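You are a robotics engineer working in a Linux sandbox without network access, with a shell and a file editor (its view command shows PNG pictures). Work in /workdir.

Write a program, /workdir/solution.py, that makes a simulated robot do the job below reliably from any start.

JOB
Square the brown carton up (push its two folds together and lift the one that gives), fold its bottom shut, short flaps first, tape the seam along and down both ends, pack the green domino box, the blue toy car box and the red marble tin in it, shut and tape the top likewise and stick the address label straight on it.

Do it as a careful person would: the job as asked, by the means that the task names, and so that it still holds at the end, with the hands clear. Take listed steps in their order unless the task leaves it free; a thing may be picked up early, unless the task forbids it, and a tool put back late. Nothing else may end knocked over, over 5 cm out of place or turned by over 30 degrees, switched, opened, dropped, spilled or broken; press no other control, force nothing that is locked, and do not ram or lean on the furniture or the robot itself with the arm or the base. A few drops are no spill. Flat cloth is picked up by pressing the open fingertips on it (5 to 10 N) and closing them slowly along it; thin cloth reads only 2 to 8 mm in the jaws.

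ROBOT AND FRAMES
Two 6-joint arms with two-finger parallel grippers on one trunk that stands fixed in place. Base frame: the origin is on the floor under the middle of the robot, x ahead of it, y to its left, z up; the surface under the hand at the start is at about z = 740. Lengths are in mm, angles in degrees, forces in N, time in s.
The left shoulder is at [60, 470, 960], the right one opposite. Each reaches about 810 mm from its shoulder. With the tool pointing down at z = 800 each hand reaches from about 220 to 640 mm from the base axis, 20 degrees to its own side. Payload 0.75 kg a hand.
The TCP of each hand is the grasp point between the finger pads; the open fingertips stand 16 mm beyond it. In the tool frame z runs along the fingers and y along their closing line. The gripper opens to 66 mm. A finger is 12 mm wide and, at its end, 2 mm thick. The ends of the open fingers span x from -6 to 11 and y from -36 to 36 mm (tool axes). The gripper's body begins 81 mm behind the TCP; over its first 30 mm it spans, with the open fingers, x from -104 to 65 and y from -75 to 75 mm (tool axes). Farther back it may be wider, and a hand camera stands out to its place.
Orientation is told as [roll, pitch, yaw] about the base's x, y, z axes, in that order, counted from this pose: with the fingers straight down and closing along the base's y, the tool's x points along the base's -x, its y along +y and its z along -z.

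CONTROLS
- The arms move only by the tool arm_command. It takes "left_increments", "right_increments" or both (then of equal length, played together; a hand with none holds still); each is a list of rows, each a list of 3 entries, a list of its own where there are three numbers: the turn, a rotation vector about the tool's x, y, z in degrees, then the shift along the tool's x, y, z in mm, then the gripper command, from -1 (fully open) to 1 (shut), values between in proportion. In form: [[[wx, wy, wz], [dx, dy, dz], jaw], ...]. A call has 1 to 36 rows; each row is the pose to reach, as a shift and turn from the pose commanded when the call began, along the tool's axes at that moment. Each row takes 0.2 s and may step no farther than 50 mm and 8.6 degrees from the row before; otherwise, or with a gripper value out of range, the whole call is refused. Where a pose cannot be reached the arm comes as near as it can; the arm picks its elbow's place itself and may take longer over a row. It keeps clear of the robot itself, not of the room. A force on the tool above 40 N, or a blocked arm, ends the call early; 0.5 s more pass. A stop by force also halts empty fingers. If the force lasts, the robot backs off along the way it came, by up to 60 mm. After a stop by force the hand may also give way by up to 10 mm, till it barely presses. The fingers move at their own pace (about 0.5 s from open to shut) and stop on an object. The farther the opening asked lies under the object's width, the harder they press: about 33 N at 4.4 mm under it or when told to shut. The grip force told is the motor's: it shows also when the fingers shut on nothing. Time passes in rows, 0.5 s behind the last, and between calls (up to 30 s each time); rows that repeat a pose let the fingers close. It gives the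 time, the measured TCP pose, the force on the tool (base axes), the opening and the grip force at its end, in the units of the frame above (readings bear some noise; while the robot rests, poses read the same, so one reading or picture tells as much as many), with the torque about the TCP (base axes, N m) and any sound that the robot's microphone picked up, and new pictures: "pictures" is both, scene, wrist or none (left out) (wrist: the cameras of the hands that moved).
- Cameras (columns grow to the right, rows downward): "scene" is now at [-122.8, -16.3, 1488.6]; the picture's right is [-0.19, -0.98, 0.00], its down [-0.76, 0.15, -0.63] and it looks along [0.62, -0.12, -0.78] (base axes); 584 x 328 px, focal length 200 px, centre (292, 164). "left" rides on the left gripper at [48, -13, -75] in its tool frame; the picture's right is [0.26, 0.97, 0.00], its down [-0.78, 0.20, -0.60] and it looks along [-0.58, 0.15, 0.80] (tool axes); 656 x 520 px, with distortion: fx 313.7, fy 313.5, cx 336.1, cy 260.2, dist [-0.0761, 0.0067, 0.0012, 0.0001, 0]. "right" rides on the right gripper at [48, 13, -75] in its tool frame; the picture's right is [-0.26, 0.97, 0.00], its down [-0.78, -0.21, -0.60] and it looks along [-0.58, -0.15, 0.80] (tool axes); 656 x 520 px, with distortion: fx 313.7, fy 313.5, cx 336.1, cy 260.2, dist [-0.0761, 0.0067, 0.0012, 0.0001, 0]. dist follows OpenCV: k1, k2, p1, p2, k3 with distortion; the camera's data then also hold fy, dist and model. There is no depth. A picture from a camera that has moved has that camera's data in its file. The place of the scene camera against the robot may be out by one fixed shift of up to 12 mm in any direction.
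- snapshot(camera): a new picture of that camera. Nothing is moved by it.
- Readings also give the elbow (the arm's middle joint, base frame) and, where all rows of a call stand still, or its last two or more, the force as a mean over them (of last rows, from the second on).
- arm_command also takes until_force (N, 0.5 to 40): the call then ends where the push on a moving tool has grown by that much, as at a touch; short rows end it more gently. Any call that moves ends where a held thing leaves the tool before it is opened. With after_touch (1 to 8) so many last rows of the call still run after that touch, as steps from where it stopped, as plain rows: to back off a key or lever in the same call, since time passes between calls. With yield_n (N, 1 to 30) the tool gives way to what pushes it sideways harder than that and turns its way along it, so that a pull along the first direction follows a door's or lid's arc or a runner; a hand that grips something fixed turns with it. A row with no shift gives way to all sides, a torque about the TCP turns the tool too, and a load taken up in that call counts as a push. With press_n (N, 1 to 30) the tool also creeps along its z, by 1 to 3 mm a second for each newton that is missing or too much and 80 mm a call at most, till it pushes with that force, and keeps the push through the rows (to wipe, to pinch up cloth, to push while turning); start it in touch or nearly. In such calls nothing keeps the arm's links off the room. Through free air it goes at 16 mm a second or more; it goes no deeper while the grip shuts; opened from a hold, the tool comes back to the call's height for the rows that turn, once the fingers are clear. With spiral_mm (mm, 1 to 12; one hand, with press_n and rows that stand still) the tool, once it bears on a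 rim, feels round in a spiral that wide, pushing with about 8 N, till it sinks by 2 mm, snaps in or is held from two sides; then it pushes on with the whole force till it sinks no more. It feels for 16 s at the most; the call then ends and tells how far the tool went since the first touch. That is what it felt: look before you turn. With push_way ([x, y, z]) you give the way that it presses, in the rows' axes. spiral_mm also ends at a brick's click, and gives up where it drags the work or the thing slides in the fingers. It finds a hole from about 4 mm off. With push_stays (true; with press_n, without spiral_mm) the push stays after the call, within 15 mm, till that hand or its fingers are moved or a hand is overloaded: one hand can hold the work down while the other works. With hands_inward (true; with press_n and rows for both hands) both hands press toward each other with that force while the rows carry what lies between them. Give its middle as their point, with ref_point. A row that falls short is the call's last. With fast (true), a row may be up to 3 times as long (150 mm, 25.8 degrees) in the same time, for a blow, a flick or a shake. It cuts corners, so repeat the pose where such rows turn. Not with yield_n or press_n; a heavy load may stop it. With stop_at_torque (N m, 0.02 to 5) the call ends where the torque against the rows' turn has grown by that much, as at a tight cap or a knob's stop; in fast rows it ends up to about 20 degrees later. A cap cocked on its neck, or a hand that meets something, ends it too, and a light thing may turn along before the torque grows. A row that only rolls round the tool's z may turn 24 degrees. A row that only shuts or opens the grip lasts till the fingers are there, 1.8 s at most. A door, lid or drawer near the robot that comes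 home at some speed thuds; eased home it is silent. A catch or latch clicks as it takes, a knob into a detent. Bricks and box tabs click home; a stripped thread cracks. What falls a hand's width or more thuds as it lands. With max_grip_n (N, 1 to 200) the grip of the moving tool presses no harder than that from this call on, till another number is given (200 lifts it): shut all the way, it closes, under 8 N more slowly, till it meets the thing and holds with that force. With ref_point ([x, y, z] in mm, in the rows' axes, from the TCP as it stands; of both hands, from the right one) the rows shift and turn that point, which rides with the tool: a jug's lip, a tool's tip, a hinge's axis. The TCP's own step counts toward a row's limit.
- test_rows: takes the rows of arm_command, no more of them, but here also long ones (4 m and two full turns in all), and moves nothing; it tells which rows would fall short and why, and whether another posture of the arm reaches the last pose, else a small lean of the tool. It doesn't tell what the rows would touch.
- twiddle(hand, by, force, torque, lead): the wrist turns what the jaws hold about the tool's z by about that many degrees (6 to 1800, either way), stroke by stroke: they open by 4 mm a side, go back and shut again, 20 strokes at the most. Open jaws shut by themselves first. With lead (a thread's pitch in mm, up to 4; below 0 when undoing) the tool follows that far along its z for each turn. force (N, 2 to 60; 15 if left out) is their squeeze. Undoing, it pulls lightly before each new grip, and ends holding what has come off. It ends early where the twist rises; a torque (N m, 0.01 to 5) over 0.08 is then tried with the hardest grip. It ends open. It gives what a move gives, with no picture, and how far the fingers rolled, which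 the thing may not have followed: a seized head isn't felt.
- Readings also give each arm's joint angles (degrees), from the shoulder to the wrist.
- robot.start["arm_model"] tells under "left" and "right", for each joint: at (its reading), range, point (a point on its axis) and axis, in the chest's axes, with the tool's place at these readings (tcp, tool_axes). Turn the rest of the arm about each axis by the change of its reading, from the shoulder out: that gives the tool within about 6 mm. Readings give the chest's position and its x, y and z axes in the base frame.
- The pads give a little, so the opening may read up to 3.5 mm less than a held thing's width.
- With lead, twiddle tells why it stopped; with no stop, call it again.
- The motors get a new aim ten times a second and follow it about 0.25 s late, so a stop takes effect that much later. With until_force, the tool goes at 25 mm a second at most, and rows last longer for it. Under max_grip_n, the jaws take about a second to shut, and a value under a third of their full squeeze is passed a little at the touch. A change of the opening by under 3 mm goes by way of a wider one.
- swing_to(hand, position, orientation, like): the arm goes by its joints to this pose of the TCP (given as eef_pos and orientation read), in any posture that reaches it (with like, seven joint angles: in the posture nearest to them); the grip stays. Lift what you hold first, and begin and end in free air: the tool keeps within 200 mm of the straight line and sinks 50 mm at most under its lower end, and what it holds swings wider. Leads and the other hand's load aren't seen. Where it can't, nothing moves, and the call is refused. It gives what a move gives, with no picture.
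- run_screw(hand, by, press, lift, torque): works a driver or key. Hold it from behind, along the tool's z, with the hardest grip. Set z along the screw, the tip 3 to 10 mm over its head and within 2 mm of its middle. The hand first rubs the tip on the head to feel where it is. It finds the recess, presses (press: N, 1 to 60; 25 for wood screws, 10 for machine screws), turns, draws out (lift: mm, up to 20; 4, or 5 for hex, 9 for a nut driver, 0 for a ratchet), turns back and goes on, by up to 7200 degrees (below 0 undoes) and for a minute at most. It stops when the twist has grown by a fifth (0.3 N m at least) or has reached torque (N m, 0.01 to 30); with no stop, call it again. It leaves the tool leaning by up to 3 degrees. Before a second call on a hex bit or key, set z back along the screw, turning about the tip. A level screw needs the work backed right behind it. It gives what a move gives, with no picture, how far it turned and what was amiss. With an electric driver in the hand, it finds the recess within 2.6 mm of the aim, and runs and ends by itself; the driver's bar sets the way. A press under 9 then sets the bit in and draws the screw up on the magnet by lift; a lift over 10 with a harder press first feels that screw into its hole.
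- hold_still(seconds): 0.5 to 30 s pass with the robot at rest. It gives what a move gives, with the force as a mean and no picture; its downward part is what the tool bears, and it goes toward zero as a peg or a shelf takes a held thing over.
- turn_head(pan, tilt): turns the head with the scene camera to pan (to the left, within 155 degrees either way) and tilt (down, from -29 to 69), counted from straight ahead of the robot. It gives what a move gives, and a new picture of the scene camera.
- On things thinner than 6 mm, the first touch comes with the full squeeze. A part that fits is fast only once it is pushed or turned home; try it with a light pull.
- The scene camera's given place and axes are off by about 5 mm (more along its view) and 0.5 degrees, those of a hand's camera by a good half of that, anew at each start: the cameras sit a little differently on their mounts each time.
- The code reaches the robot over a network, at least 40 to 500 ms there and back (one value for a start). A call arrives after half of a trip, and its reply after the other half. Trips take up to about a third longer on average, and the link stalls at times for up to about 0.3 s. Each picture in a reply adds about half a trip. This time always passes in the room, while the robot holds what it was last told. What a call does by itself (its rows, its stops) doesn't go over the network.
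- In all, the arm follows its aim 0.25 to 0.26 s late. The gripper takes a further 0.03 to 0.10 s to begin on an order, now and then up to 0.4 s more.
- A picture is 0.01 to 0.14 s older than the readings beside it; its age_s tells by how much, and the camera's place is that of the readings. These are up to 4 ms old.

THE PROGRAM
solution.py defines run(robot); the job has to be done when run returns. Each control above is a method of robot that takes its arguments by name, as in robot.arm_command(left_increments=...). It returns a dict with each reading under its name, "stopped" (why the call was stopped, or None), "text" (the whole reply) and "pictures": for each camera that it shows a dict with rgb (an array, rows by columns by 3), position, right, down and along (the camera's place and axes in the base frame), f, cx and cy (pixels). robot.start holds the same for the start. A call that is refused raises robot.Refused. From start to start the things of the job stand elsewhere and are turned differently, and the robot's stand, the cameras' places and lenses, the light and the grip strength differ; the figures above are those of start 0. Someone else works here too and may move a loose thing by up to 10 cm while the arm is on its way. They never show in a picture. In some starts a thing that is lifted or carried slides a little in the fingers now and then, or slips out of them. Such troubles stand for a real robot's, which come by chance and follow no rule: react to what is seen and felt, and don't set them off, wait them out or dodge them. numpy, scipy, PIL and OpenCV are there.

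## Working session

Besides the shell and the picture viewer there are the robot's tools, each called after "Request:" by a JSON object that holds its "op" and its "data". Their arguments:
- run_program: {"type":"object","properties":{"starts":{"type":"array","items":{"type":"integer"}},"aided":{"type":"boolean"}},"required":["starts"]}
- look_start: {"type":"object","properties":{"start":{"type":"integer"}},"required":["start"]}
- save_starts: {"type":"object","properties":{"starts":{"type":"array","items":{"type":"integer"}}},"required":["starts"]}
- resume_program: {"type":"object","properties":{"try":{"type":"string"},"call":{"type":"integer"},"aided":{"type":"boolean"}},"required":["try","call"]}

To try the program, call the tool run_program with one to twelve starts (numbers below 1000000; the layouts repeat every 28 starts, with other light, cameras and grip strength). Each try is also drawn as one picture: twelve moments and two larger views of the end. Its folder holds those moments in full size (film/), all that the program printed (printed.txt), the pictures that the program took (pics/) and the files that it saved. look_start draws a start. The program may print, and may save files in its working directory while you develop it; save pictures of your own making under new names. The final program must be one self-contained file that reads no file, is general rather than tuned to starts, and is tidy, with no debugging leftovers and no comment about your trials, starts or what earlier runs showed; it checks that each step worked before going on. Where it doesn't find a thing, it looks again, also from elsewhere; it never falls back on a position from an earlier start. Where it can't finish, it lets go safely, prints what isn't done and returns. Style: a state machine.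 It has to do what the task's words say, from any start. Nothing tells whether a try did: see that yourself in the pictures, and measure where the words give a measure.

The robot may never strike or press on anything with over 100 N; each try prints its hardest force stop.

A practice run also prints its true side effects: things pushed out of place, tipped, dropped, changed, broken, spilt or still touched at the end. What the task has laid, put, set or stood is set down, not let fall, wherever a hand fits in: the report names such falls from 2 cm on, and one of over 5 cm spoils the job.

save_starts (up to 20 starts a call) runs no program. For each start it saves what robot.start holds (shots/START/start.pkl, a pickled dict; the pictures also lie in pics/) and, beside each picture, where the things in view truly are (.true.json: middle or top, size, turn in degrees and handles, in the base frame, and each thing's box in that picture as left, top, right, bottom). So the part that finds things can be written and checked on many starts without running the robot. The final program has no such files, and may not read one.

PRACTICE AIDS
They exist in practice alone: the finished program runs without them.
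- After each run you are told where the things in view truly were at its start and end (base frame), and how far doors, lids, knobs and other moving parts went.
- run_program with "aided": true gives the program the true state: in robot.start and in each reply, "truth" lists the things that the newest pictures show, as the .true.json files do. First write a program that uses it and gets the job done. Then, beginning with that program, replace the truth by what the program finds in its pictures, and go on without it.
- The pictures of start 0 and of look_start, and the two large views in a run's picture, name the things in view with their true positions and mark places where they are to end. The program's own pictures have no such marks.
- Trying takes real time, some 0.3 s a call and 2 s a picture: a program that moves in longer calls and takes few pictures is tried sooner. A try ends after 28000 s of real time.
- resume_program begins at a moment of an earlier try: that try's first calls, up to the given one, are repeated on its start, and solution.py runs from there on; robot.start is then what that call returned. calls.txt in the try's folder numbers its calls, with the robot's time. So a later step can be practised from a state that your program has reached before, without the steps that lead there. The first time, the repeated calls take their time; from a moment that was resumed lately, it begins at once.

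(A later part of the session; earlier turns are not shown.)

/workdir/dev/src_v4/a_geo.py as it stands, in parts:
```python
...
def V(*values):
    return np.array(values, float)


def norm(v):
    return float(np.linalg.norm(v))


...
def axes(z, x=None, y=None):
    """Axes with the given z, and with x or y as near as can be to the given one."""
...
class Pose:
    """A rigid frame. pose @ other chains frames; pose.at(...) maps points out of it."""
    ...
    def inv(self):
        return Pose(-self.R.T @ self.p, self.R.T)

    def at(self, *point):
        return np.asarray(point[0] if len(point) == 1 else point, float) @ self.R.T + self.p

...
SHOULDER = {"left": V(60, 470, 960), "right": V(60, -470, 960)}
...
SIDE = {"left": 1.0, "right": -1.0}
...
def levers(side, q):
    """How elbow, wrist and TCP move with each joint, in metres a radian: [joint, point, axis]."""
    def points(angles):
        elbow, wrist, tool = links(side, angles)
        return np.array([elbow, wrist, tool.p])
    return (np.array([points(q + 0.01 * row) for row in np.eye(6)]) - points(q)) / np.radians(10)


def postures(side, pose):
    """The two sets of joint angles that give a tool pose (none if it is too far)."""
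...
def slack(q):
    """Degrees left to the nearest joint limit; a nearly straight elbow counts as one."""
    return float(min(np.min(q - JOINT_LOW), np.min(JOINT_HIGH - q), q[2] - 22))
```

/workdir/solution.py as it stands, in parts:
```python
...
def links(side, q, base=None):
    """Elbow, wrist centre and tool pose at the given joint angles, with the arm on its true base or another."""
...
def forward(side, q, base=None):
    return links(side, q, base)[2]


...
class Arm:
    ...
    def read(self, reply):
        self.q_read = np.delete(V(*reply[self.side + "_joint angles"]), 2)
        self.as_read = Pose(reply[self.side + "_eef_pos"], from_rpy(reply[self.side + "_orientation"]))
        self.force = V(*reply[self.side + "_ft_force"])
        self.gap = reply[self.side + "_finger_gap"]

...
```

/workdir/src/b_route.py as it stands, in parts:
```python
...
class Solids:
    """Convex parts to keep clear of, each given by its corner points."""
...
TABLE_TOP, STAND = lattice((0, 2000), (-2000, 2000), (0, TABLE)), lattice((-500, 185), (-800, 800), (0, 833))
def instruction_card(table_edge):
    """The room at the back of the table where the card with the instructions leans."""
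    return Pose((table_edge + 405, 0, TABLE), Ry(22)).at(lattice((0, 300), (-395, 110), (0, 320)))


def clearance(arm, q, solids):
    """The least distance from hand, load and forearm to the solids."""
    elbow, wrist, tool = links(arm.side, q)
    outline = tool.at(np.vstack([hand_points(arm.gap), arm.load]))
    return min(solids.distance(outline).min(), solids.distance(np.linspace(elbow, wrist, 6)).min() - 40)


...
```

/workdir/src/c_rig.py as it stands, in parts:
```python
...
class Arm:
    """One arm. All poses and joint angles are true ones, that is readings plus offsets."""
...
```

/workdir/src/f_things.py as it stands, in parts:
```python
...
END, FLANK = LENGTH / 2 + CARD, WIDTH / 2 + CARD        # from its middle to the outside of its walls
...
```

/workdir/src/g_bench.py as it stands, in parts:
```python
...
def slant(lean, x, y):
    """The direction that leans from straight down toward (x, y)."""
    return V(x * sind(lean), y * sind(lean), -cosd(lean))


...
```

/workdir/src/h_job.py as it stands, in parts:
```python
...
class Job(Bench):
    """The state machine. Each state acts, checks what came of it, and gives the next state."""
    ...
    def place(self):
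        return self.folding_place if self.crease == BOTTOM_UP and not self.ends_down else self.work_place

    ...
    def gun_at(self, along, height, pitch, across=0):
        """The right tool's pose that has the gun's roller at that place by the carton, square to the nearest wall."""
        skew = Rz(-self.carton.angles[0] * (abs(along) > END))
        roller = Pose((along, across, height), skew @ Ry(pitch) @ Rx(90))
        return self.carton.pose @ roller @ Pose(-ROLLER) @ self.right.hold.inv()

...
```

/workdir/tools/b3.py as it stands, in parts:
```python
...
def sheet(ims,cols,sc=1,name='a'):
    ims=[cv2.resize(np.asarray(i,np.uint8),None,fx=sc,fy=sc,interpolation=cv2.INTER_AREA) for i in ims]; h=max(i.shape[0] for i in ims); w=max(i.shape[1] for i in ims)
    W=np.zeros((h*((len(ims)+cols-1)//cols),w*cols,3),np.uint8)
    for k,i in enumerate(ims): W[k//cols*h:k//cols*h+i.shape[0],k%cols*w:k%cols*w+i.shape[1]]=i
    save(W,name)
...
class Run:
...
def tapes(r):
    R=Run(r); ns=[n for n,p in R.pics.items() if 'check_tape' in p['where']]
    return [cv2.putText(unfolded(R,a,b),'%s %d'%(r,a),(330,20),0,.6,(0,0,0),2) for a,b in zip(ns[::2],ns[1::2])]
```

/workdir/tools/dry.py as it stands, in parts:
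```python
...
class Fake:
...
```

```bash
cd /workdir && W=170 tools/log 081
```

```text
03:37:25
-- 081_start14
#49 t128 == make_room [500 -51] -94 [2] | [490 -50 742] -94 lw=2
#62 t148 confirm carton q0.95 s0.87 d [-21 -2 0] [0 0 0] [2]
#62 t148 == make_room [498 -65] -94 [2] | [487 -64 742] -94 lw=2
#73 t164 confirm carton q0.94 s0.87 d [-14 -1 0] [0 0 0] [2]
#73 t164 == make_room [496 -76] -94 [2] | [485 -75 742] -94 lw=2
#73 t164 == loosen [496 -76] -94 [2] | [485 -75 742] -94 lw=2
#92 t198 == square [495 -77] -94 [9] | [484 -75 742] -94 lw=9
#110 t227 confirm carton q0.81 s0.80 d [0 11 0] [0 0 -3] [88]
#126 t268 confirm carton q0.90 s0.81 d [0 -17 0] [0 0 3] [83]
#126 t268 == stand_up [484 -148] -95 [83] | [475 -148 742] -94 lw=83
#141 t310 == fold_bottom_ends [428 -59] -91 [1 3 1 0 2] | [330 -58 876] -91 bt=2 ft=-0 lw=90
#155 t348 confirm carton q0.85 s0.89 d [-1 3 0] [0 0 -6] [2 40 49 -1 3]
#155 t348 == fold_sides [426 -52] -41 [2 95 95 -1 3] | [355 -116 876] -41 bt=-1 ft=1 lb=86 lw=88 rb=94
#167 t387 == hold_shut [431 -48] -43 [1 95 95 36 49] | [359 -111 876] -43 bb=47 bt=1 fb=46 ft=1 lb=88 lw=89 rb=94
#179 t420 confirm carton q0.93 s0.76 d [-2 -12 0] [0 0 0] [2 95 95 90 90]
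#179 t420 == fetch_gun [422 -56] -43 [2 95 95 90 90] | [352 -118 876] -43 bb=91 bt=-4 fb=91 ft=7 lb=97 lw=89 rb=96
#194 t458 == tape [422 -56] -43 [2 95 95 90 90] | [352 -117 876] -43 bb=91 bt=-3 fb=91 ft=7 lb=97 lw=89 rb=96
#216 t508 ! tape:1802 roll>move heard: rip | stopped in row 4 (right hand): the force on the tool passed its limit at 40 N
tape: stopped in row 4 (right hand): the force on the tool passed its limit at 40 N
#216 t508 == recover [422 -56] -43 [2 95 95 90 90] | [355 -114 876] -43 bb=90 bt=-3 fb=90 ft=4 lb=94 lw=89 rb=96
#219 t514 ! recover:1948 back_off>move stopped in row 8 (right hand): the arm was blocked
recover: stopped in row 8 (right hand): the arm was blocked
#219 t514 == recover [422 -56] -43 [2 95 95 90 90] | [354 -114 876] -43 bb=90 bt=-3 fb=90 ft=2 lb=93 lw=89 rb=95
#220 t516 ! recover:1948 back_off>move stopped in row 8 (right hand): the arm was blocked
recover: stopped in row 8 (right hand): the arm was blocked
#220 t516 == recover [422 -56] -43 [2 95 95 90 90] | [354 -114 876] -43 bb=90 bt=-3 fb=90 ft=2 lb=93 lw=89 rb=95
#221 t518 ! recover:1948 back_off>move heard: snap
#222 t527 ! recover:1948 back_off>put_back stopped in row 3 (right hand): the arm was blocked
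recover: stopped in row 3 (right hand): the arm was blocked
#222 t527 == recover [422 -56] -43 [2 95 95 90 90] | [354 -114 876] -43 bb=90 bt=-3 fb=90 ft=2 lb=93 lw=89 rb=95
#222 t527 end
-- 081_start25
#49 t126 == make_room [504 -42] -90 [2] | [505 -45 742] -90 lw=2
#49 t126 == loosen [504 -42] -90 [2] | [505 -45 742] -90 lw=2
#72 t163 == square [501 -43] -89 [9] | [502 -46 742] -89 lw=10
#89 t189 confirm carton q0.80 s0.75 d [-7 9 0] [0 0 1] [86]
#105 t229 confirm carton q0.91 s0.74 d [6 -14 0] [0 0 -1] [83]
#105 t229 == stand_up [497 -165] -89 [83] | [500 -168 742] -89 lw=84
#120 t267 == fold_bottom_ends [414 -60] -90 [1 4 2 -1 3] | [327 -63 876] -91 bt=2 lw=90
#125 t285 ! fold_bottom_ends:1672 pinch_ends>move stopped in row 4 (right hand): the held thing left the tool
#137 t307 == fold_sides [411 -53] -39 [2 95 95 -1 3] | [354 -123 876] -39 bt=-1 ft=0 lb=96 lw=88 rb=97
#150 t346 == hold_shut [414 -51] -41 [2 95 95 37 49] | [356 -120 876] -41 bb=46 bt=2 fb=46 ft=1 lb=91 lw=89 rb=92
#162 t375 confirm carton q0.91 s0.74 d [-1 -12 0] [0 0 1] [3 95 95 90 90]
#162 t375 == fetch_gun [405 -59] -40 [3 95 95 90 90] | [349 -126 876] -40 bb=90 bt=-3 fb=90 ft=8 lb=95 lw=88 rb=92
#176 t411 == tape [405 -59] -40 [3 95 95 90 90] | [349 -125 876] -40 bb=90 bt=-3 fb=90 ft=7 lb=95 lw=88 rb=92
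#218 t496 ! tape:1805 roll>move heard: snap
#235 t540 == check_tape [412 -56] -40 [2 95 95 86 90] | [355 -124 876] -40 bb=90 fb=90 ft=2 lb=91 lw=88 rb=92
#239 t552 -> turn_over 0.5 0.5 0.6 0.6 0.6 0.6 0.6 0.6 0.6 0.6 0.8 0.8 0.8 0.7 0.7 0.7 0.7 0.7 0.7 0.7 0.7 0.7 0.8 0.7 0.7 0.7
#239 t552 == turn_over [412 -56] -40 [2 95 95 90 90] | [355 -124 876] -40 bb=90 fb=90 ft=2 lb=91 lw=88 rb=92
#256 t603 == pack [415 -56] -36 [-1 0 1 0 4] | [366 -132 792] 144 bb=90 fb=90 lb=90 lw=88 rb=90
#277 t641 == check_packed [415 -56] -36 [-1 0 1 0 4] | [366 -132 792] 144 bb=90 fb=90 lb=90 lw=88 rb=90
#279 t648 -> inspect green 0.072/1 dom [-34 -43 25] 1/0
#284 t655 == pack [414 -56] -36 [-2 0 1 -2 4] | [366 -132 792] 144 bb=90 fb=90 lb=90 lw=88 rb=90
#307 t702 == check_packed [414 -56] -36 [-2 0 1 -2 4] | [364 -136 792] 144 bb=90 bt=-1 fb=90 lb=90 lw=88 rb=90
#310 t711 -> inspect blue 0.108/0.9 dom [-33 -45 25] 1/0 toy [-13 14 27] 1/0
#315 t718 == pack [413 -61] -36 [-1 1 1 -1 3] | [364 -136 792] 144 bb=90 bt=-1 fb=90 lb=90 lw=88 rb=90
#317 t723 confirm marble tin q0.91 s1.00 d [0 0 0] [0 0 -5] err [1 -2 0]
#336 t756 == check_packed [413 -61] -36 [-1 1 1 -1 3] | [364 -136 792] 144 bb=90 bt=-1 fb=90 lb=90 lw=88 rb=90
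#338 t758 -> inspect red 0.006/1 dom [-33 -45 25] 1/0 toy [-9 12 27] 1/0 mar [-90 54 33] 0/0
#343 t764 == fold_top [413 -60] -36 [-1 0 2 0 3] | [364 -136 792] 144 bb=90 bt=-1 fb=90 lb=90 lw=88 rb=90
#362 t822 has_moved carton q0.88 s0.70 d [2 16 0] [0 0 4] [-1 95 95 90 3]
fold_top: the carton has been moved
#362 t822 == recover [424 -49] -32 [-1 95 95 90 3] | [376 -124 792] 147 bb=90 bt=-1 fb=90 ft=90 lb=90 lt=90 lw=91 rb=90 rt=90
#373 t844 confirm carton q0.72 s0.97 d [-4 -9 0] [0 0 2] [1 95 95 90 90]
#373 t844 confirm carton q0.89 s0.95 d [-4 -11 0] [0 0 2] [1 95 95 53 1]
#373 t844 == fold_sides [415 -56] -29 [1 95 95 53 1] | [372 -135 792] 150 bb=90 bt=-1 fb=90 ft=53 lb=90 lt=87 lw=91 rb=90 rt=88
#385 t873 confirm carton q0.89 s0.92 d [-2 -61 0] [0 0 -5] [1 95 95 53 4]
#385 t873 == shift [383 -108] -35 [1 95 95 53 4] | [333 -182 792] 145 bb=90 bt=2 fb=90 ft=53 lb=90 lt=87 lw=91 rb=90 rt=88
#403 t916 == fold_sides [412 -54] -35 [1 95 95 53 4] | [362 -127 792] 144 bb=90 bt=1 fb=90 ft=52 lb=90 lt=87 lw=91 rb=90 rt=88
#415 t946 confirm carton q0.89 s0.92 d [-3 -60 0] [0 0 -4] [1 95 95 53 4]
#415 t946 == shift [375 -101] -40 [1 95 95 53 4] | [319 -171 792] 140 bb=90 bt=2 fb=90 ft=53 lb=90 lt=87 lw=91 rb=90 rt=88
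shift: the right hand cannot reach [290. -203. 829.]
#416 t954 == recover [375 -101] -40 [1 95 95 53 4] | [319 -171 792] 140 bb=90 bt=2 fb=90 ft=53 lb=90 lt=87 lw=91 rb=90 rt=88
#424 t970 == shift [374 -101] -39 [1 95 95 53 4] | [319 -171 792] 140 bb=90 bt=2 fb=90 ft=53 lb=90 lt=87 lw=91 rb=90 rt=88
shift: the right hand cannot reach [290. -203. 829.]
#425 t978 == recover [374 -101] -39 [1 95 95 53 4] | [319 -171 792] 140 bb=90 bt=2 fb=90 ft=53 lb=90 lt=87 lw=91 rb=90 rt=88
#433 t992 == shift [375 -101] -39 [1 95 95 53 4] | [319 -171 792] 140 bb=90 bt=2 fb=90 ft=53 lb=90 lt=87 lw=91 rb=90 rt=88
shift: the right hand cannot reach [291. -203. 829.]
#434 t1000 == recover [375 -101] -39 [1 95 95 53 4] | [319 -171 792] 140 bb=90 bt=2 fb=90 ft=53 lb=90 lt=87 lw=91 rb=90 rt=88
#434 t1000 end
-- 081_start3
#49 t131 == make_room [425 -26] -80 [2] | [428 -24 742] -80 lw=2
#60 t149 == make_room [436 -56] -82 [2] | [440 -54 742] -82 lw=2
#60 t149 == loosen [436 -56] -82 [2] | [440 -54 742] -82 lw=2
#83 t186 == square [433 -57] -82 [9] | [436 -55 742] -82 lw=10
#118 t257 confirm carton q0.90 s0.81 d [6 -9 0] [0 0 -2] [83]
#118 t257 == stand_up [442 -178] -84 [83] | [446 -177 742] -83 lw=83
#133 t297 == fold_bottom_ends [413 -59] -89 [3 4 1 -1 3] | [328 -58 876] -89 bt=2 lw=88
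#136 t308 has_moved carton q0.72 s0.97 d [0 -3 0] [0 0 0] [3 4 1 -1 3]
#138 t314 ! fold_bottom_ends:1672 pinch_ends>move stopped in row 4 (right hand): the held thing left the tool
#140 t317 ! fold_bottom_ends:1672 pinch_ends>move stopped (left hand): the held thing left the tool
#151 t338 confirm carton q0.83 s0.89 d [-1 4 0] [0 0 -7] [3 40 53 -1 4]
#151 t338 == fold_sides [412 -51] -42 [3 95 95 -1 4] | [351 -113 876] -42 ft=1 lb=99 lw=88 rb=100
#164 t379 == hold_shut [412 -50] -44 [1 95 95 36 50] | [351 -112 876] -44 bb=46 bt=1 fb=46 ft=1 lb=91 lw=89 rb=96
#180 t419 confirm carton q0.84 s0.75 d [0 -15 0] [0 0 0] [4 95 95 90 90]
#180 t419 == fetch_gun [401 -61] -44 [4 95 95 90 90] | [344 -120 876] -43 bb=90 bt=-3 fb=90 ft=9 lb=95 lw=88 rb=96
#195 t458 == tape [401 -61] -44 [4 95 95 90 90] | [344 -118 876] -43 bb=90 bt=-2 fb=90 ft=8 lb=95 lw=88 rb=96
#222 t511 ! tape:1804 roll>move heard: snap
#239 t555 confirm carton q0.79 s0.92 d [0 10 0] [0 0 0] [2 95 95 90 90]
#239 t555 confirm carton q0.80 s0.92 d [0 10 0] [0 0 0] [2 95 95 86 134]
#239 t555 == check_tape [408 -54] -43 [2 95 95 86 134] | [347 -115 876] -43 bb=90 bt=0 fb=90 ft=2 lb=93 lw=88 rb=97
#243 t572 -> turn_over 0.6 0.6 0.6 0.6 0.6 0.6 0.6 0.6 0.6 0.6 0.9 0.8 0.9 0.7 0.7 0.8 0.7 0.7 0.8 0.7 0.7 0.8 0.8 0.7 0.8 0.8
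#243 t572 == turn_over [408 -54] -43 [2 95 95 90 90] | [347 -115 876] -43 bb=90 bt=0 fb=90 ft=2 lb=93 lw=88 rb=97
#262 t628 == pack [414 -56] -36 [-1 0 1 0 5] | [365 -127 792] 144 bb=90 bt=0 fb=90 ft=0 lb=91 lw=88 rb=92
#288 t674 == check_packed [414 -56] -36 [-1 0 1 0 5] | [365 -127 792] 144 bb=90 bt=0 fb=90 ft=0 lb=90 lw=88 rb=90
#290 t682 -> inspect green 0.074/0.9 dom [-32 -43 25] 2/0
#295 t688 == pack [414 -56] -36 [-1 0 2 0 5] | [365 -127 792] 144 bb=90 bt=0 fb=90 ft=0 lb=90 lw=88 rb=90
#322 t741 == check_packed [414 -56] -36 [-1 0 2 0 5] | [365 -128 792] 144 bb=90 bt=0 fb=90 ft=0 lb=90 lw=88 rb=90
#325 t749 -> inspect blue 0.111/1 dom [-32 -48 25] 0/0 toy [-16 13 27] 0/0
#330 t756 == pack [413 -59] -36 [-1 0 2 0 4] | [365 -128 792] 144 bb=90 bt=0 fb=90 ft=0 lb=90 lw=88 rb=90
pack: something is in the way of the marble tin
#349 t792 == recover [413 -59] -36 [-1 0 2 0 4] | [365 -128 792] 144 bb=90 bt=0 fb=90 ft=0 lb=90 lw=88 rb=90
#361 t817 == pack [414 -57] -36 [-1 0 2 0 5] | [365 -128 792] 144 bb=90 bt=0 fb=90 ft=0 lb=90 lw=88 rb=90
#363 t823 confirm marble tin q0.91 s1.00 d [6 -1 0] [0 0 12] err [4 2 0]
#372 t840 confirm marble tin q0.93 s0.80 d [-4 0 0] [0 6 0] err [5 3 -1]
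#384 t860 == check_packed [414 -57] -36 [-1 0 2 0 5] | [365 -128 792] 144 bb=90 bt=0 fb=90 ft=0 lb=90 lw=88 rb=90
#386 t862 -> inspect red 0.009/1 dom [-32 -48 25] 0/0 toy [-9 9 27] 2/0 mar [-88 55 33] 0/0
#391 t868 == fold_top [414 -58] -36 [-1 0 2 1 5] | [365 -128 792] 144 bb=90 bt=0 fb=90 ft=0 lb=90 lw=88 rb=90
#400 t896 ! fold_top:1695 pinch_ends>move stopped in row 4 (right hand): the held thing left the tool
#427 t958 == hold_shut [417 -52] -37 [-1 95 95 55 47] | [368 -122 792] 143 bb=90 bt=46 fb=90 ft=53 lb=90 lt=91 lw=88 rb=90 rt=88
#429 t965 confirm tape gun q0.86 s0.93 d [12 -1 0] [0 0 0] err [3 0 0]
#439 t991 == fetch_gun [413 -53] -38 [-2 95 95 90 90] | [366 -123 792] 143 bb=90 bt=90 fb=90 ft=90 lb=90 lt=91 lw=88 rb=90 rt=90
#449 t1014 ! fetch_gun:1746 travel>glide stopped in row 11 (right hand): the held thing left the tool
fetch_gun: stopped in row 11 (right hand): the held thing left the tool
#449 t1014 == recover [413 -53] -38 [-2 95 95 90 90] | [366 -123 792] 143 bb=90 bt=90 fb=90 ft=90 lb=90 lt=91 lw=88 rb=90 rt=90
#459 t1034 == hold_shut [415 -54] -37 [-1 95 95 55 55] | [366 -123 792] 143 bb=90 bt=53 fb=90 ft=53 lb=90 lt=91 lw=88 rb=90 rt=89
#475 t1074 == fetch_gun [414 -54] -38 [-2 95 95 90 90] | [366 -124 792] 143 bb=90 bt=90 fb=90 ft=90 lb=90 lt=91 lw=88 rb=90 rt=90
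#489 t1112 == tape [414 -54] -38 [-2 95 95 90 90] | [365 -123 792] 143 bb=90 bt=90 fb=90 ft=90 lb=90 lt=91 lw=88 rb=90 rt=90
#512 t1161 ! tape:1804 roll>move heard: snap, rip, snap
#531 t1200 == check_tape [416 -54] -37 [0 95 95 89 132] | [366 -124 792] 143 bb=90 bt=90 fb=90 ft=90 lb=90 lt=91 lw=88 rb=90 rt=90
#535 t1214 -> stick_label 0.6 0.6 0.6 0.6 0.6 0.6 0.6 0.6 0.6 0.6 1 1 1 0.7 0.7 0.7 0.7 0.8 0.8 0.8 0.7 0.8 0.8 0.8 0.7 0.8 dom [-31 -48 25] 0/0 toy [-7 10 27] 2/0 mar [-
#535 t1214 == stick_label [416 -54] -37 [0 95 95 90 90] | [366 -124 792] 143 bb=90 bt=90 fb=90 ft=90 lb=90 lt=91 lw=88 rb=90 rt=90
#569 t1295 == check_label [416 -54] -37 [0 95 95 90 90] | [366 -124 792] 143 bb=90 bt=90 fb=90 ft=90 lb=90 lt=91 lw=88 rb=90 rt=90
#573 t1303 -> done dom [-31 -48 25] 0/0 toy [-7 10 27] 2/0 mar [-86 56 33] 0/0 lab [-5 -2 105] 0/0
#573 t1303 end
```

View /workdir/runs/081_start3/film.png

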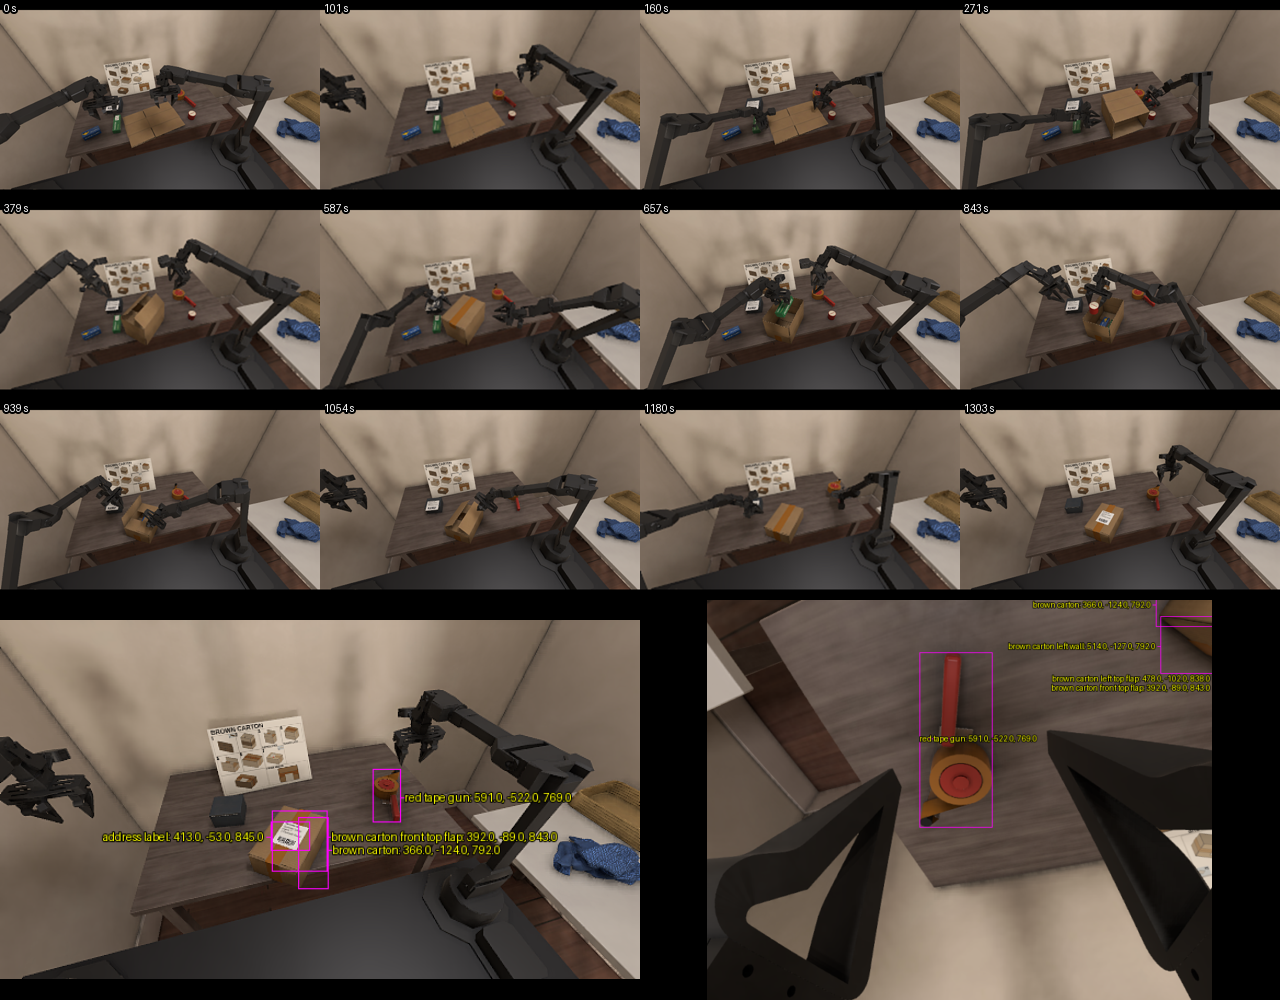

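```bash
cd /workdir && sed -n 1800,1806p solution.py; tools/tp 081/14 | tail -22; cat > /tmp/a.py <<'E'
exec(open('/workdir/tools/b3.py').read())
R=Run('081/14')
for n in range(212,223):
    t=R.T[n]; A=t['arms']['right']; print(n,t['where'][:24],A['q'].round(),A['goal'].round(),A['force'].round(),links('right',A['q'])[1].round(),forward('right',A['q']).p.round(),round(A['gap'],1),t['extra'])
E
python3 /tmp/a.py
```

```text
            roll(-wall - 12, top, shallow, 0, 0, step=12, spin=6)
            self.settle(right, within=3)
            roll(-wall, top - 3, shallow, force - 1, 0, hold=1)
            near, _ = roll(-wall, top - 20, shallow, force, 0)
            roll(near, foot + 4, shallow + 4, force, 0, hold=1)
            roll(near, foot + 2, 40, force - 4, 0, spin=3)
            roll(near, foot - 2, 58, force - 6, 0, spin=2)
195 1766 trav 135 0 40 90 | 136 1 40 | 134 -2 42 91 | F 1 0 -5 g21.8
198 1772 move 155 0 -25 130 | 156 -1 -28 | 155 -4 -27 131 | F -7 -7 -5 g21.8
199 1775 roll 149 0 -40 135 | 152 -1 -42 | 148 -3 -40 136 | F 1 0 -2 g21.8
200 1776 sett 149 0 -40 135 | 149 0 -40 | 146 -2 -37 137 | F 1 1 -4 g21.8
201 1778 roll 135 0 -40 135 | 138 1 -44 | 136 -2 -41 136 | F 10 8 -5 g21.8
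202 1779 roll 135 0 -40 135 | 137 0 -45 | 135 -4 -44 134 | F 12 5 -4 g21.9 rip
203 1780 roll 137 0 0 135 | 135 1 -1 | 135 -1 -3 133 | F 6 0 -8 g21.6 rip
204 1788 roll 134 0 14 135 | 121 2 16 | 119 -2 18 136 | F 1 1 -8 g21.8 rip
205 1790 roll 117 0 8 130 | 112 1 10 | 108 -3 12 132 | F 8 8 -3 g21.8
206 1791 roll 112 0 12 120 | 103 -1 9 | 99 -5 12 123 | F 6 7 0 g21.8
207 1793 roll 80 0 11 100 | 72 -1 10 | 68 -3 11 103 | F 4 7 5 g21.8 rip, rip
208 1794 roll 28 0 10 95 | 20 -1 11 | 15 -5 11 98 | F 3 6 4 g21.8 rip, rip
213 1796 roll -60 0 10 78 | -61 1 12 | -64 -9 11 79 | F 3 -5 6 g21.8 rip, rip, rip, rip
214 1797 roll -145 0 10 66 | -153 -8 -12 | -154 -19 -14 68 | F 5 -7 -7 g21.8 rip, rip
215 1800 roll -147 0 0 14 | -149 0 -4 | -148 -8 -7 16 | F 10 -9 -4 g21.8
216 1802 roll -135 0 -3 14 | -130 -1 -42 | -136 -16 -56 20 | F 10 -9 -4 g22.8 rip stopped in row 4 (right hand): the for
212 tape:1795 hold_aside>pre [ 38.   7.  90.  24.  28. -21.] [ 37.   7.  90.  25.  28. -23.] [4. 2. 3.] [ 368. -232. 1217.] [ 476. -100. 1113.] 21.8 []
213 tape:1796 roll>move [ 62.   8.  87. -36.  33.  29.] [ 62.   8.  87. -36.  33.  30.] [-1. -6.  6.] [ 244. -117. 1222.] [ 375.   -5. 1121.] 21.8 ['heard: rip, rip, rip, rip']
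214 tape:1797 roll>move [ 80.  23.  71. -53.  54.  42.] [ 80.  22.  70. -55.  54.  41.] [-1. -9. -7.] [ 137.   -8. 1195.] [ 284.   81. 1093.] 21.8 ['heard: rip, rip']
215 tape:1800 roll>move [ 95.  60.  35. -83.  80.  17.] [ 95.  60.  35. -83.  80.  16.] [  2. -14.  -4.] [   9.  115. 1027.] [ 201.  165. 1000.] 21.8 []
216 tape:1802 roll>move [ 93.  60.  42. -83.  78.  22.] [ 94.  57.  42. -84.  79.  20.] [  1. -13.  -4.] [ 25. 111. 991.] [217. 156. 961.] 22.8 ['heard: rip', 'stopped in row 4 (right hand): the force on the tool passed its limit at 40 N (the readings are from after the stop); the commanded pose is now the measured one']
217 recover:1948 back_off>gr [ 93.  60.  42. -83.  78.  23.] [ 93.  60.  42. -83.  78.  22.] [ 0. -6. -3.] [ 24. 110. 991.] [216. 156. 960.] 22.8 []
218 recover:1948 back_off>mo [ 93.  60.  42. -83.  78.  23.] [ 93.  60.  42. -83.  78.  22.] [ 0. -6. -4.] [ 24. 111. 990.] [216. 156. 959.] 22.8 []
219 recover:1948 back_off>mo [ 96.  60.  43. -82.  81.  21.] [ 96.  55.  40. -82.  82.  15.] [-1.  6. -3.] [ -3. 107. 988.] [188. 152. 955.] 22.8 ['stopped in row 8 (right hand): the arm was blocked; the commanded pose is now the measured one']
220 recover:1948 back_off>mo [ 99.  60.  43. -81.  83.  19.] [ 99.  55.  40. -81.  84.  14.] [-1.  6. -2.] [-29. 104. 991.] [163. 148. 956.] 22.8 ['stopped in row 8 (right hand): the arm was blocked; the commanded pose is now the measured one']
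221 recover:1948 back_off>mo [101.  59.  38. -80.  87.  10.] [101.  56.  39. -80.  87.  11.] [ -3.  19. -12.] [ -55.  103. 1027.] [137. 147. 992.] 22.8 ['heard: snap']
222 recover:1948 back_off>pu [102.  58.  35. -81.  86.  11.] [ 40.  21.  48. -14.  26.  14.] [  3. -13.  -3.] [ -63.  102. 1047.] [ 127.  156. 1018.] 22.8 ['stopped in row 3 (right hand): the arm was blocked; the commanded pose is now the measured one']
```

```bash
cd /workdir && cat > /tmp/a.py <<'E'
exec(open('/workdir/tools/b3.py').read())
for r in ('081/25','081/3'):
  R=Run(r); print(r)
  for n,t in R.T.items():
    if t['where'].startswith('tape:') and 1797<int(t['where'][5:9])<1809:
      A=t['arms']['right']; print(n,t['where'][5:14],A['q'].round().astype(int),(A['q']-A['goal']).round(1),A['force'].round(),links('right',A['q'])[1].round(),t['extra'])
E
python3 /tmp/a.py; tools/tp 081/3 | grep " 179[67] \| 180"; ls runs/081_start14/film | tail -3
```

```text
081/25
199 1800 roll [ 97  56  44 -84  82  21] [ 0.   0.1  0.   0.4 -0.   0.9] [  2. -15.  -4.] [ -13.  105. 1027.] []
200 1802 roll [ 95  55  50 -84  81  25] [-1.3  2.3  0.2  0.2  0.3  2. ] [ -6.  28. -11.] [   8.  100. 1003.] ['heard: rip']
201 1803 roll [ 95  55  50 -85  81  27] [-1.4  1.1 -0.2  0.2  0.5  1.7] [-5.  9. -3.] [   9.   99. 1000.] []
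202 1804 roll [ 95  47  66 -86  75  39] [-1.   0.1  0.   0.5  0.1  2.5] [-6. 16. -7.] [  17.   66. 1006.] []
203 1805 roll [ 89  32  76 -76  64  46] [-1.3  0.7 -0.4  0.3  0.8  0.7] [-1. 10. -5.] [  67.   27. 1090.] []
204 1806 roll [ 83  20  85 -67  50  52] [-0.6 -0.3  0.  -0.1  0.1  1.6] [-2. 11. -2.] [ 117.  -25. 1143.] []
205 1807 roll [ 89  28  73 -66  60  49] [ 0.2 -0.1  0.5  0.1 -0.   1. ] [  0. -10.  -5.] [  72.   21. 1134.] []
206 1800 roll [ 97  56  44 -84  82  22] [0.  0.  0.2 0.2 0.1 1.2] [  3. -15.  -4.] [ -13.  104. 1027.] []
207 1802 roll [ 95  56  50 -84  81  26] [-1.4  2.7  0.6  0.3  0.2  2.7] [ -8.  33. -12.] [  9. 100. 997.] []
208 1803 roll [ 95  56  50 -84  81  28] [-1.7  1.4 -0.3  0.4  0.3  2.2] [-5. 11. -3.] [ 12. 100. 997.] []
209 1804 roll [ 94  47  66 -85  75  39] [-1.2  0.2 -0.5  0.9  0.2  2.7] [-8. 18. -6.] [  20.   67. 1007.] []
210 1805 roll [ 89  31  77 -76  63  47] [-1.4 -0.   0.4 -0.1  0.1  1.5] [-2. 12. -4.] [  70.   23. 1092.] []
211 1806 roll [ 82  19  86 -68  49  52] [-0.8 -0.4 -0.  -0.2 -0.1  1.6] [-2. 12. -1.] [ 120.  -26. 1144.] []
212 1807 roll [ 89  29  73 -66  61  49] [ 0.1  0.2 -0.1  0.6  0.2  0.5] [ -1. -10.  -6.] [  72.   22. 1135.] []
213 1800 roll [ 97  55  45 -84  82  22] [ 0.1 -0.4  1.   0.3 -0.   1.5] [  2. -16.  -4.] [ -14.  103. 1027.] []
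214 1801 sett [ 97  56  43 -84  82  20] [ 0.1  0.2 -0.7 -0.1 -0.  -0.5] [ 1. -7. -5.] [ -14.  105. 1030.] []
215 1802 roll [ 95  55  49 -84  81  25] [-1.5  2.3 -0.   0.1  0.3  1.8] [-9. 30. -9.] [  10.  101. 1004.] ['heard: rip']
216 1803 roll [ 95  55  50 -84  81  28] [-1.7  0.9 -0.1  0.4  0.4  2.1] [-7.  7. -3.] [  12.   99. 1001.] []
217 1804 roll [ 94  46  67 -86  75  40] [-1.4 -0.1  0.   0.6  0.2  3.3] [-9. 18. -6.] [  22.   65. 1007.] []
218 1805 roll [ 89  31  76 -76  63  47] [-1.7  0.1 -0.3  0.1  0.5  1.6] [-3. 16. -4.] [  72.   24. 1094.] ['heard: snap']
219 1806 roll [ 82  19  86 -68  50  53] [-1.2 -0.6 -0.1 -0.2  0.1  2.1] [-3. 13. -0.] [ 123.  -27. 1146.] []
220 1807 roll [ 89  28  73 -66  60  49] [ 0.1 -0.2  0.6  0.2 -0.2  0.9] [  0. -11.  -5.] [  72.   20. 1135.] []
081/3
219 1800 roll [ 95  58  29 -76  83  19] [ 0.   0.3 -0.5  0.4 -0.1  0.6] [  1. -13.  -5.] [  15.  112. 1081.] []
220 1802 roll [ 93  57  38 -77  82  24] [-1.2  3.7 -0.3  0.2  0.4  2.2] [-4. 38. -9.] [  35.  111. 1043.] ['heard: rip']
221 1803 roll [ 92  56  42 -77  81  28] [-1.7  2.8  0.7  0.2  0.2  2.4] [-4. 16. -7.] [  40.  108. 1030.] []
222 1804 roll [ 91  42  64 -79  72  40] [-1.  -0.5  0.2  0.2  0.1  2.3] [-5. 17. -4.] [  48.   62. 1061.] ['heard: snap']
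223 1805 roll [ 89  35  69 -74  66  44] [-0.5 -0.1 -0.3  0.2  0.3  1.6] [-4. 14. -3.] [  67.   41. 1095.] []
224 1806 roll [ 83  22  80 -67  54  52] [-0.  -0.8 -0.2 -0.1  0.1  1.7] [-3. 12.  0.] [ 115.  -12. 1146.] []
225 1807 roll [ 88  34  64 -65  65  47] [-0.1 -0.3  0.3  0.3 -0.3  0.7] [  0. -10.  -5.] [  76.   42. 1135.] []
509 1800 roll [ 95  44  72 -86  67  46] [-0.2  0.1 -0.3  0.3 -0.4  0.5] [ 1. -9. -3.] [ 11.  48. 997.] []
510 1802 roll [ 93  43  76 -87  66  50] [-1.3  0.   0.4  0.5  0.   2.2] [-4. 12. -7.] [ 31.  40. 992.] ['heard: rip']
511 1803 roll [ 93  45  76 -88  66  52] [-1.6  0.1  0.   0.9  0.1  1.5] [-3.  0. -2.] [ 33.  41. 976.] ['heard: rip']
512 1804 roll [ 91  44  78 -87  64  56] [-1.3  0.  -0.3  1.   0.2  1.7] [-5. 12. -7.] [ 50.  35. 973.] ['heard: snap, rip, snap']
513 1805 roll [ 89  37  84 -85  58  61] [-0.9  0.2 -0.   0.4  0.2  1.1] [-3. 11. -6.] [  72.   14. 1006.] []
514 1806 roll [ 82  25  94 -82  43  72] [-0.1 -0.6  0.1  0.1  0.4  1.8] [-4. 10. -2.] [ 122.  -33. 1058.] []
515 1807 roll [ 87  30  88 -80  47  67] [-0.1  0.3  0.   0.  -0.3  1. ] [ 0. -7. -3.] [  84.   -6. 1047.] []
217 1796 roll -60 0 15 78 | -59 1 19 | -58 -10 10 79 | F 4 -4 7 g22.1 rip, rip, rip
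218 1797 roll -145 0 15 66 | -153 -9 -6 | -149 -19 -14 68 | F 6 -6 -7 g22.1 rip, rip, rip
219 1800 roll -147 0 0 26 | -150 1 -4 | -140 -9 -11 29 | F 10 -8 -5 g22.1
220 1802 roll -135 0 -3 26 | -125 1 -38 | -136 -26 -64 36 | F -29 25 -9 g24.1 rip
221 1803 roll -135 0 -20 26 | -119 1 -52 | -138 -33 -82 38 | F -14 9 -7 g24.7
222 1804 roll -119 0 -41 30 | -114 2 -43 | -139 -33 -74 46 | F -15 8 -4 g25.2 snap
223 1805 roll -119 0 -43 40 | -118 2 -44 | -145 -35 -70 55 | F -12 7 -3 g25.2
224 1806 roll -119 0 -47 58 | -124 2 -40 | -161 -31 -54 73 | F -11 7 0 g25.2
225 1807 roll -159 0 -45 55 | -161 0 -46 | -167 -1 -61 61 | F 7 -7 -5 g22.9
507 1796 roll -60 0 12 78 | -62 2 13 | -63 1 10 79 | F 3 -4 7 g21.8 rip, rip, rip, rip
508 1797 roll -145 0 12 66 | -149 -8 -8 | -148 -8 -10 68 | F 4 -7 -4 g21.8 rip, rip
509 1800 roll -147 0 0 26 | -148 1 -3 | -145 1 -5 28 | F 6 -6 -3 g21.8
510 1802 roll -135 0 -3 26 | -125 0 -12 | -135 -6 -29 35 | F -10 7 -7 g23.5 rip
511 1803 roll -135 0 -20 26 | -122 0 -28 | -136 -10 -48 37 | F -3 -2 -2 g23.8 rip
512 1804 roll -122 0 -41 30 | -113 0 -47 | -139 -14 -72 45 | F -11 6 -7 g24.3 snap, rip, snap
513 1805 roll -122 0 -43 40 | -115 0 -48 | -142 -14 -68 53 | F -9 7 -6 g24.3
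514 1806 roll -122 0 -47 58 | -125 1 -44 | -158 -13 -55 72 | F -9 5 -2 g24.3
515 1807 roll -159 0 -45 55 | -162 0 -49 | -178 4 -61 63 | F 5 -6 -3 g23.3
09_400s.png
10_462s.png
11_527s.png
```

View /workdir/runs/081_start14/film.png

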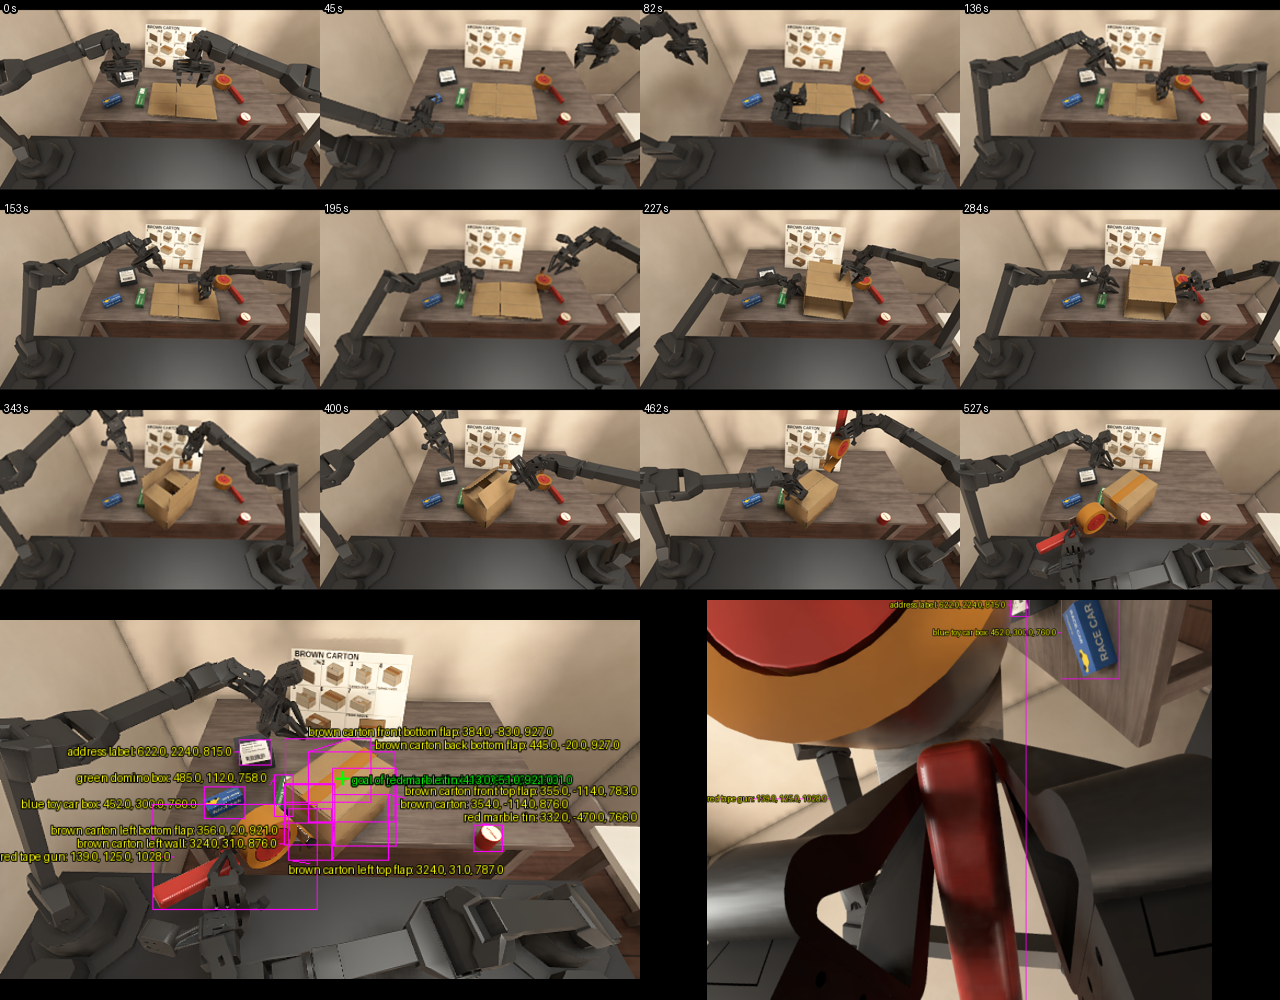

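```bash
cd /workdir && grep -n "def tapes" -A16 tools/b3.py; grep -n "def levers" -A12 src/a_geo.py; cat > /tmp/a.py <<'E'
exec(open('/workdir/tools/b3.py').read())
sheet(tapes('081/25')+tapes('081/3'),1,1)
rows=[]
for r in ('081/25','081/3','081/14','079/25','067/7'):
  R=Run(r)
  for n,t in R.T.items():
    for s in SIDE:
      A=t['arms'][s]; L=levers(s,A['q']); tq=9.81*L[1,:,2]@Arm.MASSES
      if A['held']=='tape gun':
          P=Pose(*t['things']['tape gun'][:2]).at(20,0,29); tq+=-3.5*norm((P-SHOULDER[s])[:2])/1000*np.sign(-tq)
      rows.append((abs(tq),r,n,s[0],t['where'][:16],A['q'][1:3].round(),round((A['q']-A['goal'])[1],1),A['held']))
rows.sort(key=lambda r:-r[0])
for r in rows[:45:2]: print('%.1f'%r[0],*r[1:])
print([ (round(r[0],1),r[3],r[4]) for r in rows if not r[-1]][:5])
E
python3 /tmp/a.py
```

```text
117:def tapes(r):
118-    R=Run(r); ns=[n for n,p in R.pics.items() if 'check_tape' in p['where']]
119-    return [cv2.putText(unfolded(R,a,b),'%s %d'%(r,a),(330,20),0,.6,(0,0,0),2) for a,b in zip(ns[::2],ns[1::2])]
163:def levers(side, q):
164-    """How elbow, wrist and TCP move with each joint, in metres a radian: [joint, point, axis]."""
165-    def points(angles):
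166-        elbow, wrist, tool = links(side, angles)
167-        return np.array([elbow, wrist, tool.p])
168-    return (np.array([points(q + 0.01 * row) for row in np.eye(6)]) - points(q)) / np.radians(10)
169-
170-
171-def postures(side, pose):
172-    """The two sets of joint angles that give a tool pose (none if it is too far)."""
173-    s, pose = -SIDE[side], BASE[side].inv() @ pose
174-    w = pose.p - HAND * pose.R[:, 2]
175-    d = norm(w)
11.6 081/14 215 r tape:1800 roll>m [60. 35.] -0.1 tape gun
11.5 081/14 216 r tape:1802 roll>m [60. 42.] 3.3 tape gun
11.5 081/3 219 r tape:1800 roll>m [58. 29.] 0.3 tape gun
11.4 081/14 222 r recover:1948 bac [58. 35.] 37.0 tape gun
11.4 081/14 220 r recover:1948 bac [60. 43.] 4.5 tape gun
11.4 081/3 221 r tape:1803 roll>m [56. 42.] 2.8 tape gun
11.3 081/25 199 r tape:1800 roll>m [56. 44.] 0.1 tape gun
11.3 081/25 213 r tape:1800 roll>m [55. 45.] -0.4 tape gun
11.2 081/25 207 r tape:1802 roll>m [56. 50.] 2.7 tape gun
11.2 081/25 200 r tape:1802 roll>m [55. 50.] 2.3 tape gun
11.2 081/25 201 r tape:1803 roll>m [55. 50.] 1.1 tape gun
11.1 081/3 493 r tape:1772 move>r [48. 59.] 0.3 tape gun
11.1 081/3 496 r tape:1779 roll>m [50. 62.] -0.1 tape gun
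11.0 079/25 216 r tape:1759 roll>m [48. 46.] 1.8 tape gun
10.9 067/7 227 r tape:1712 roll>m [49. 47.] 0.5 tape gun
10.9 081/3 498 r tape:1788 roll>m [45. 61.] -0.1 tape gun
10.8 067/7 228 r tape:1713 roll>m [47. 50.] 0.2 tape gun
10.7 079/25 312 r tape:1760 settle [43. 57.] 1.9 tape gun
10.7 079/25 321 r tape:1760 settle [42. 56.] 1.6 tape gun
10.7 079/25 302 r tape:1759 roll>m [42. 59.] 1.2 tape gun
10.7 079/25 221 r tape:1763 roll>m [43. 60.] 0.9 tape gun
10.7 081/25 209 r tape:1804 roll>m [47. 66.] 0.2 tape gun
10.6 081/25 217 r tape:1804 roll>m [46. 67.] -0.1 tape gun
[(np.float64(9.6), 'l', 'loosen:1512 lift'), (np.float64(9.5), 'l', 'loosen:1512 lift'), (np.float64(9.5), 'l', 'square:1523 lift'), (np.float64(9.5), 'l', 'loosen:1512 lift'), (np.float64(9.5), 'l', 'square:1523 lift')]
```

View /workdir/view/a.png

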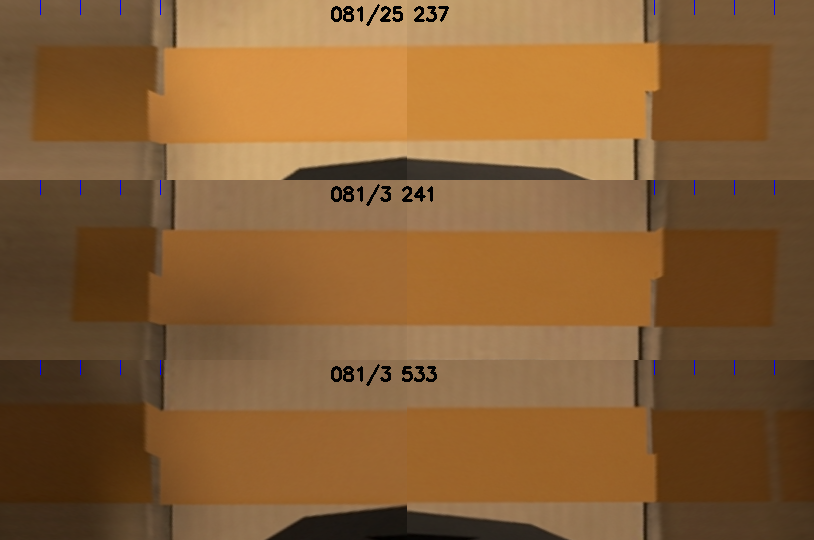

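```bash
cd /workdir && cat > /tmp/a.py <<'E'
import sys; sys.argv=['x']; __name__='m'
exec(open('/workdir/tools/dry.py').read())
job=Job(Fake(25)); r=job.right
r.held=job.gun; r.hold=Pose((-38,-17,19),axes(slant(32,1,0),x=V(1,0,0))).inv(); r.gap=22
def tq(P):
    q=[q for q in postures('right',P) if slack(q)>=0]
    if not q: return '  - '
    q=q[0]; L=levers('right',q); c=clearance(r,q,Solids([TABLE_TOP,STAND,instruction_card(max(X-100,225))]))
    return '%4.1f'%(-9.81*L[1,:,2]@Arm.MASSES+3.5*norm(((P@r.hold).at(20,0,29)-SHOULDER['right'])[:2])/1000)+('*' if c<10 else '')
for crease in (187,103):
  job.crease=crease; job.carton.angles=V(0,0,0,0,0); top=crease+1.75; wall=END+11.5
  for X in (385,405,425):
    for Y,yaw in ((-55,-28),(-55,-35),(-55,-42),(-75,-35)):
        job.carton.pose=place(X,Y,yaw)
        print(crease,X,Y,yaw,'far',*[tq(job.gun_at(wall,top-40,p)) for p in (135,130,125,120)],'near',*[tq(job.gun_at(-wall-12,top,p)) for p in (22,26,30,34,38)])
E
python3 /tmp/a.py
```

```text
187 385 -55 -28 far 11.5 11.2 11.0 10.7 near  9.3  9.2  9.0  8.8  8.7
187 385 -55 -35 far 10.6 10.4 10.1  9.9 near 10.3 10.1  9.9  9.8  9.6
187 385 -55 -42 far  9.7  9.5  9.3  9.0 near 11.2 11.0 10.9 10.7 10.5
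187 385 -75 -35 far 10.5 10.3 10.0  9.7 near  9.8  9.7  9.5  9.3  9.1
187 405 -55 -28 far   -  11.7 11.4 11.1 near  9.3  9.1  9.0  8.8  8.7
187 405 -55 -35 far 11.0 10.8 10.6 10.3 near 10.2 10.1  9.9  9.8  9.6
187 405 -55 -42 far 10.2  9.9  9.7  9.5 near 11.2 11.0 10.9 10.7 10.5
187 405 -75 -35 far 10.9 10.7 10.4 10.2 near  9.8  9.7  9.5  9.3  9.1
187 425 -55 -28 far   -    -    -  11.6 near  9.3  9.1  9.0  8.8  8.7
187 425 -55 -35 far 11.5 11.2 11.0 10.7 near 10.2 10.1  9.9  9.8  9.6
187 425 -55 -42 far 10.6 10.4 10.1  9.9 near 11.2 11.0 10.9 10.7 10.5
187 425 -75 -35 far 11.4 11.1 10.9 10.6 near  9.8  9.7  9.5  9.3  9.1
103 385 -55 -28 far 11.6 11.3 11.1 10.8 near  9.6  9.5  9.3  9.1  8.9
103 385 -55 -35 far 10.8 10.6 10.3 10.1 near 10.5 10.3 10.1 10.0  9.8
103 385 -55 -42 far 10.0  9.8  9.5  9.3 near 11.3 11.1 11.0 10.8 10.6
103 385 -75 -35 far 10.7 10.5 10.2  9.9 near 10.1  9.9  9.7  9.5  9.3
103 405 -55 -28 far 12.0 11.7 11.5 11.2 near  9.6  9.4  9.3  9.1  8.9
103 405 -55 -35 far 11.2 11.0 10.7 10.5 near 10.5 10.3 10.1 10.0  9.8
103 405 -55 -42 far 10.4 10.2  9.9  9.7 near 11.3 11.1 11.0 10.8 10.6
103 405 -75 -35 far 11.1 10.9 10.6 10.3 near 10.1  9.9  9.7  9.5  9.4
103 425 -55 -28 far   -    -  11.9 11.6 near  9.6  9.4  9.3  9.1  8.9
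103 425 -55 -35 far 11.6 11.4 11.1 10.9 near 10.5 10.3 10.1 10.0  9.8
103 425 -55 -42 far 10.8 10.6 10.3 10.1 near 11.3 11.2 11.0 10.8 10.6
103 425 -75 -35 far 11.5 11.3 11.0 10.8 near 10.1  9.9  9.7  9.6  9.4
```

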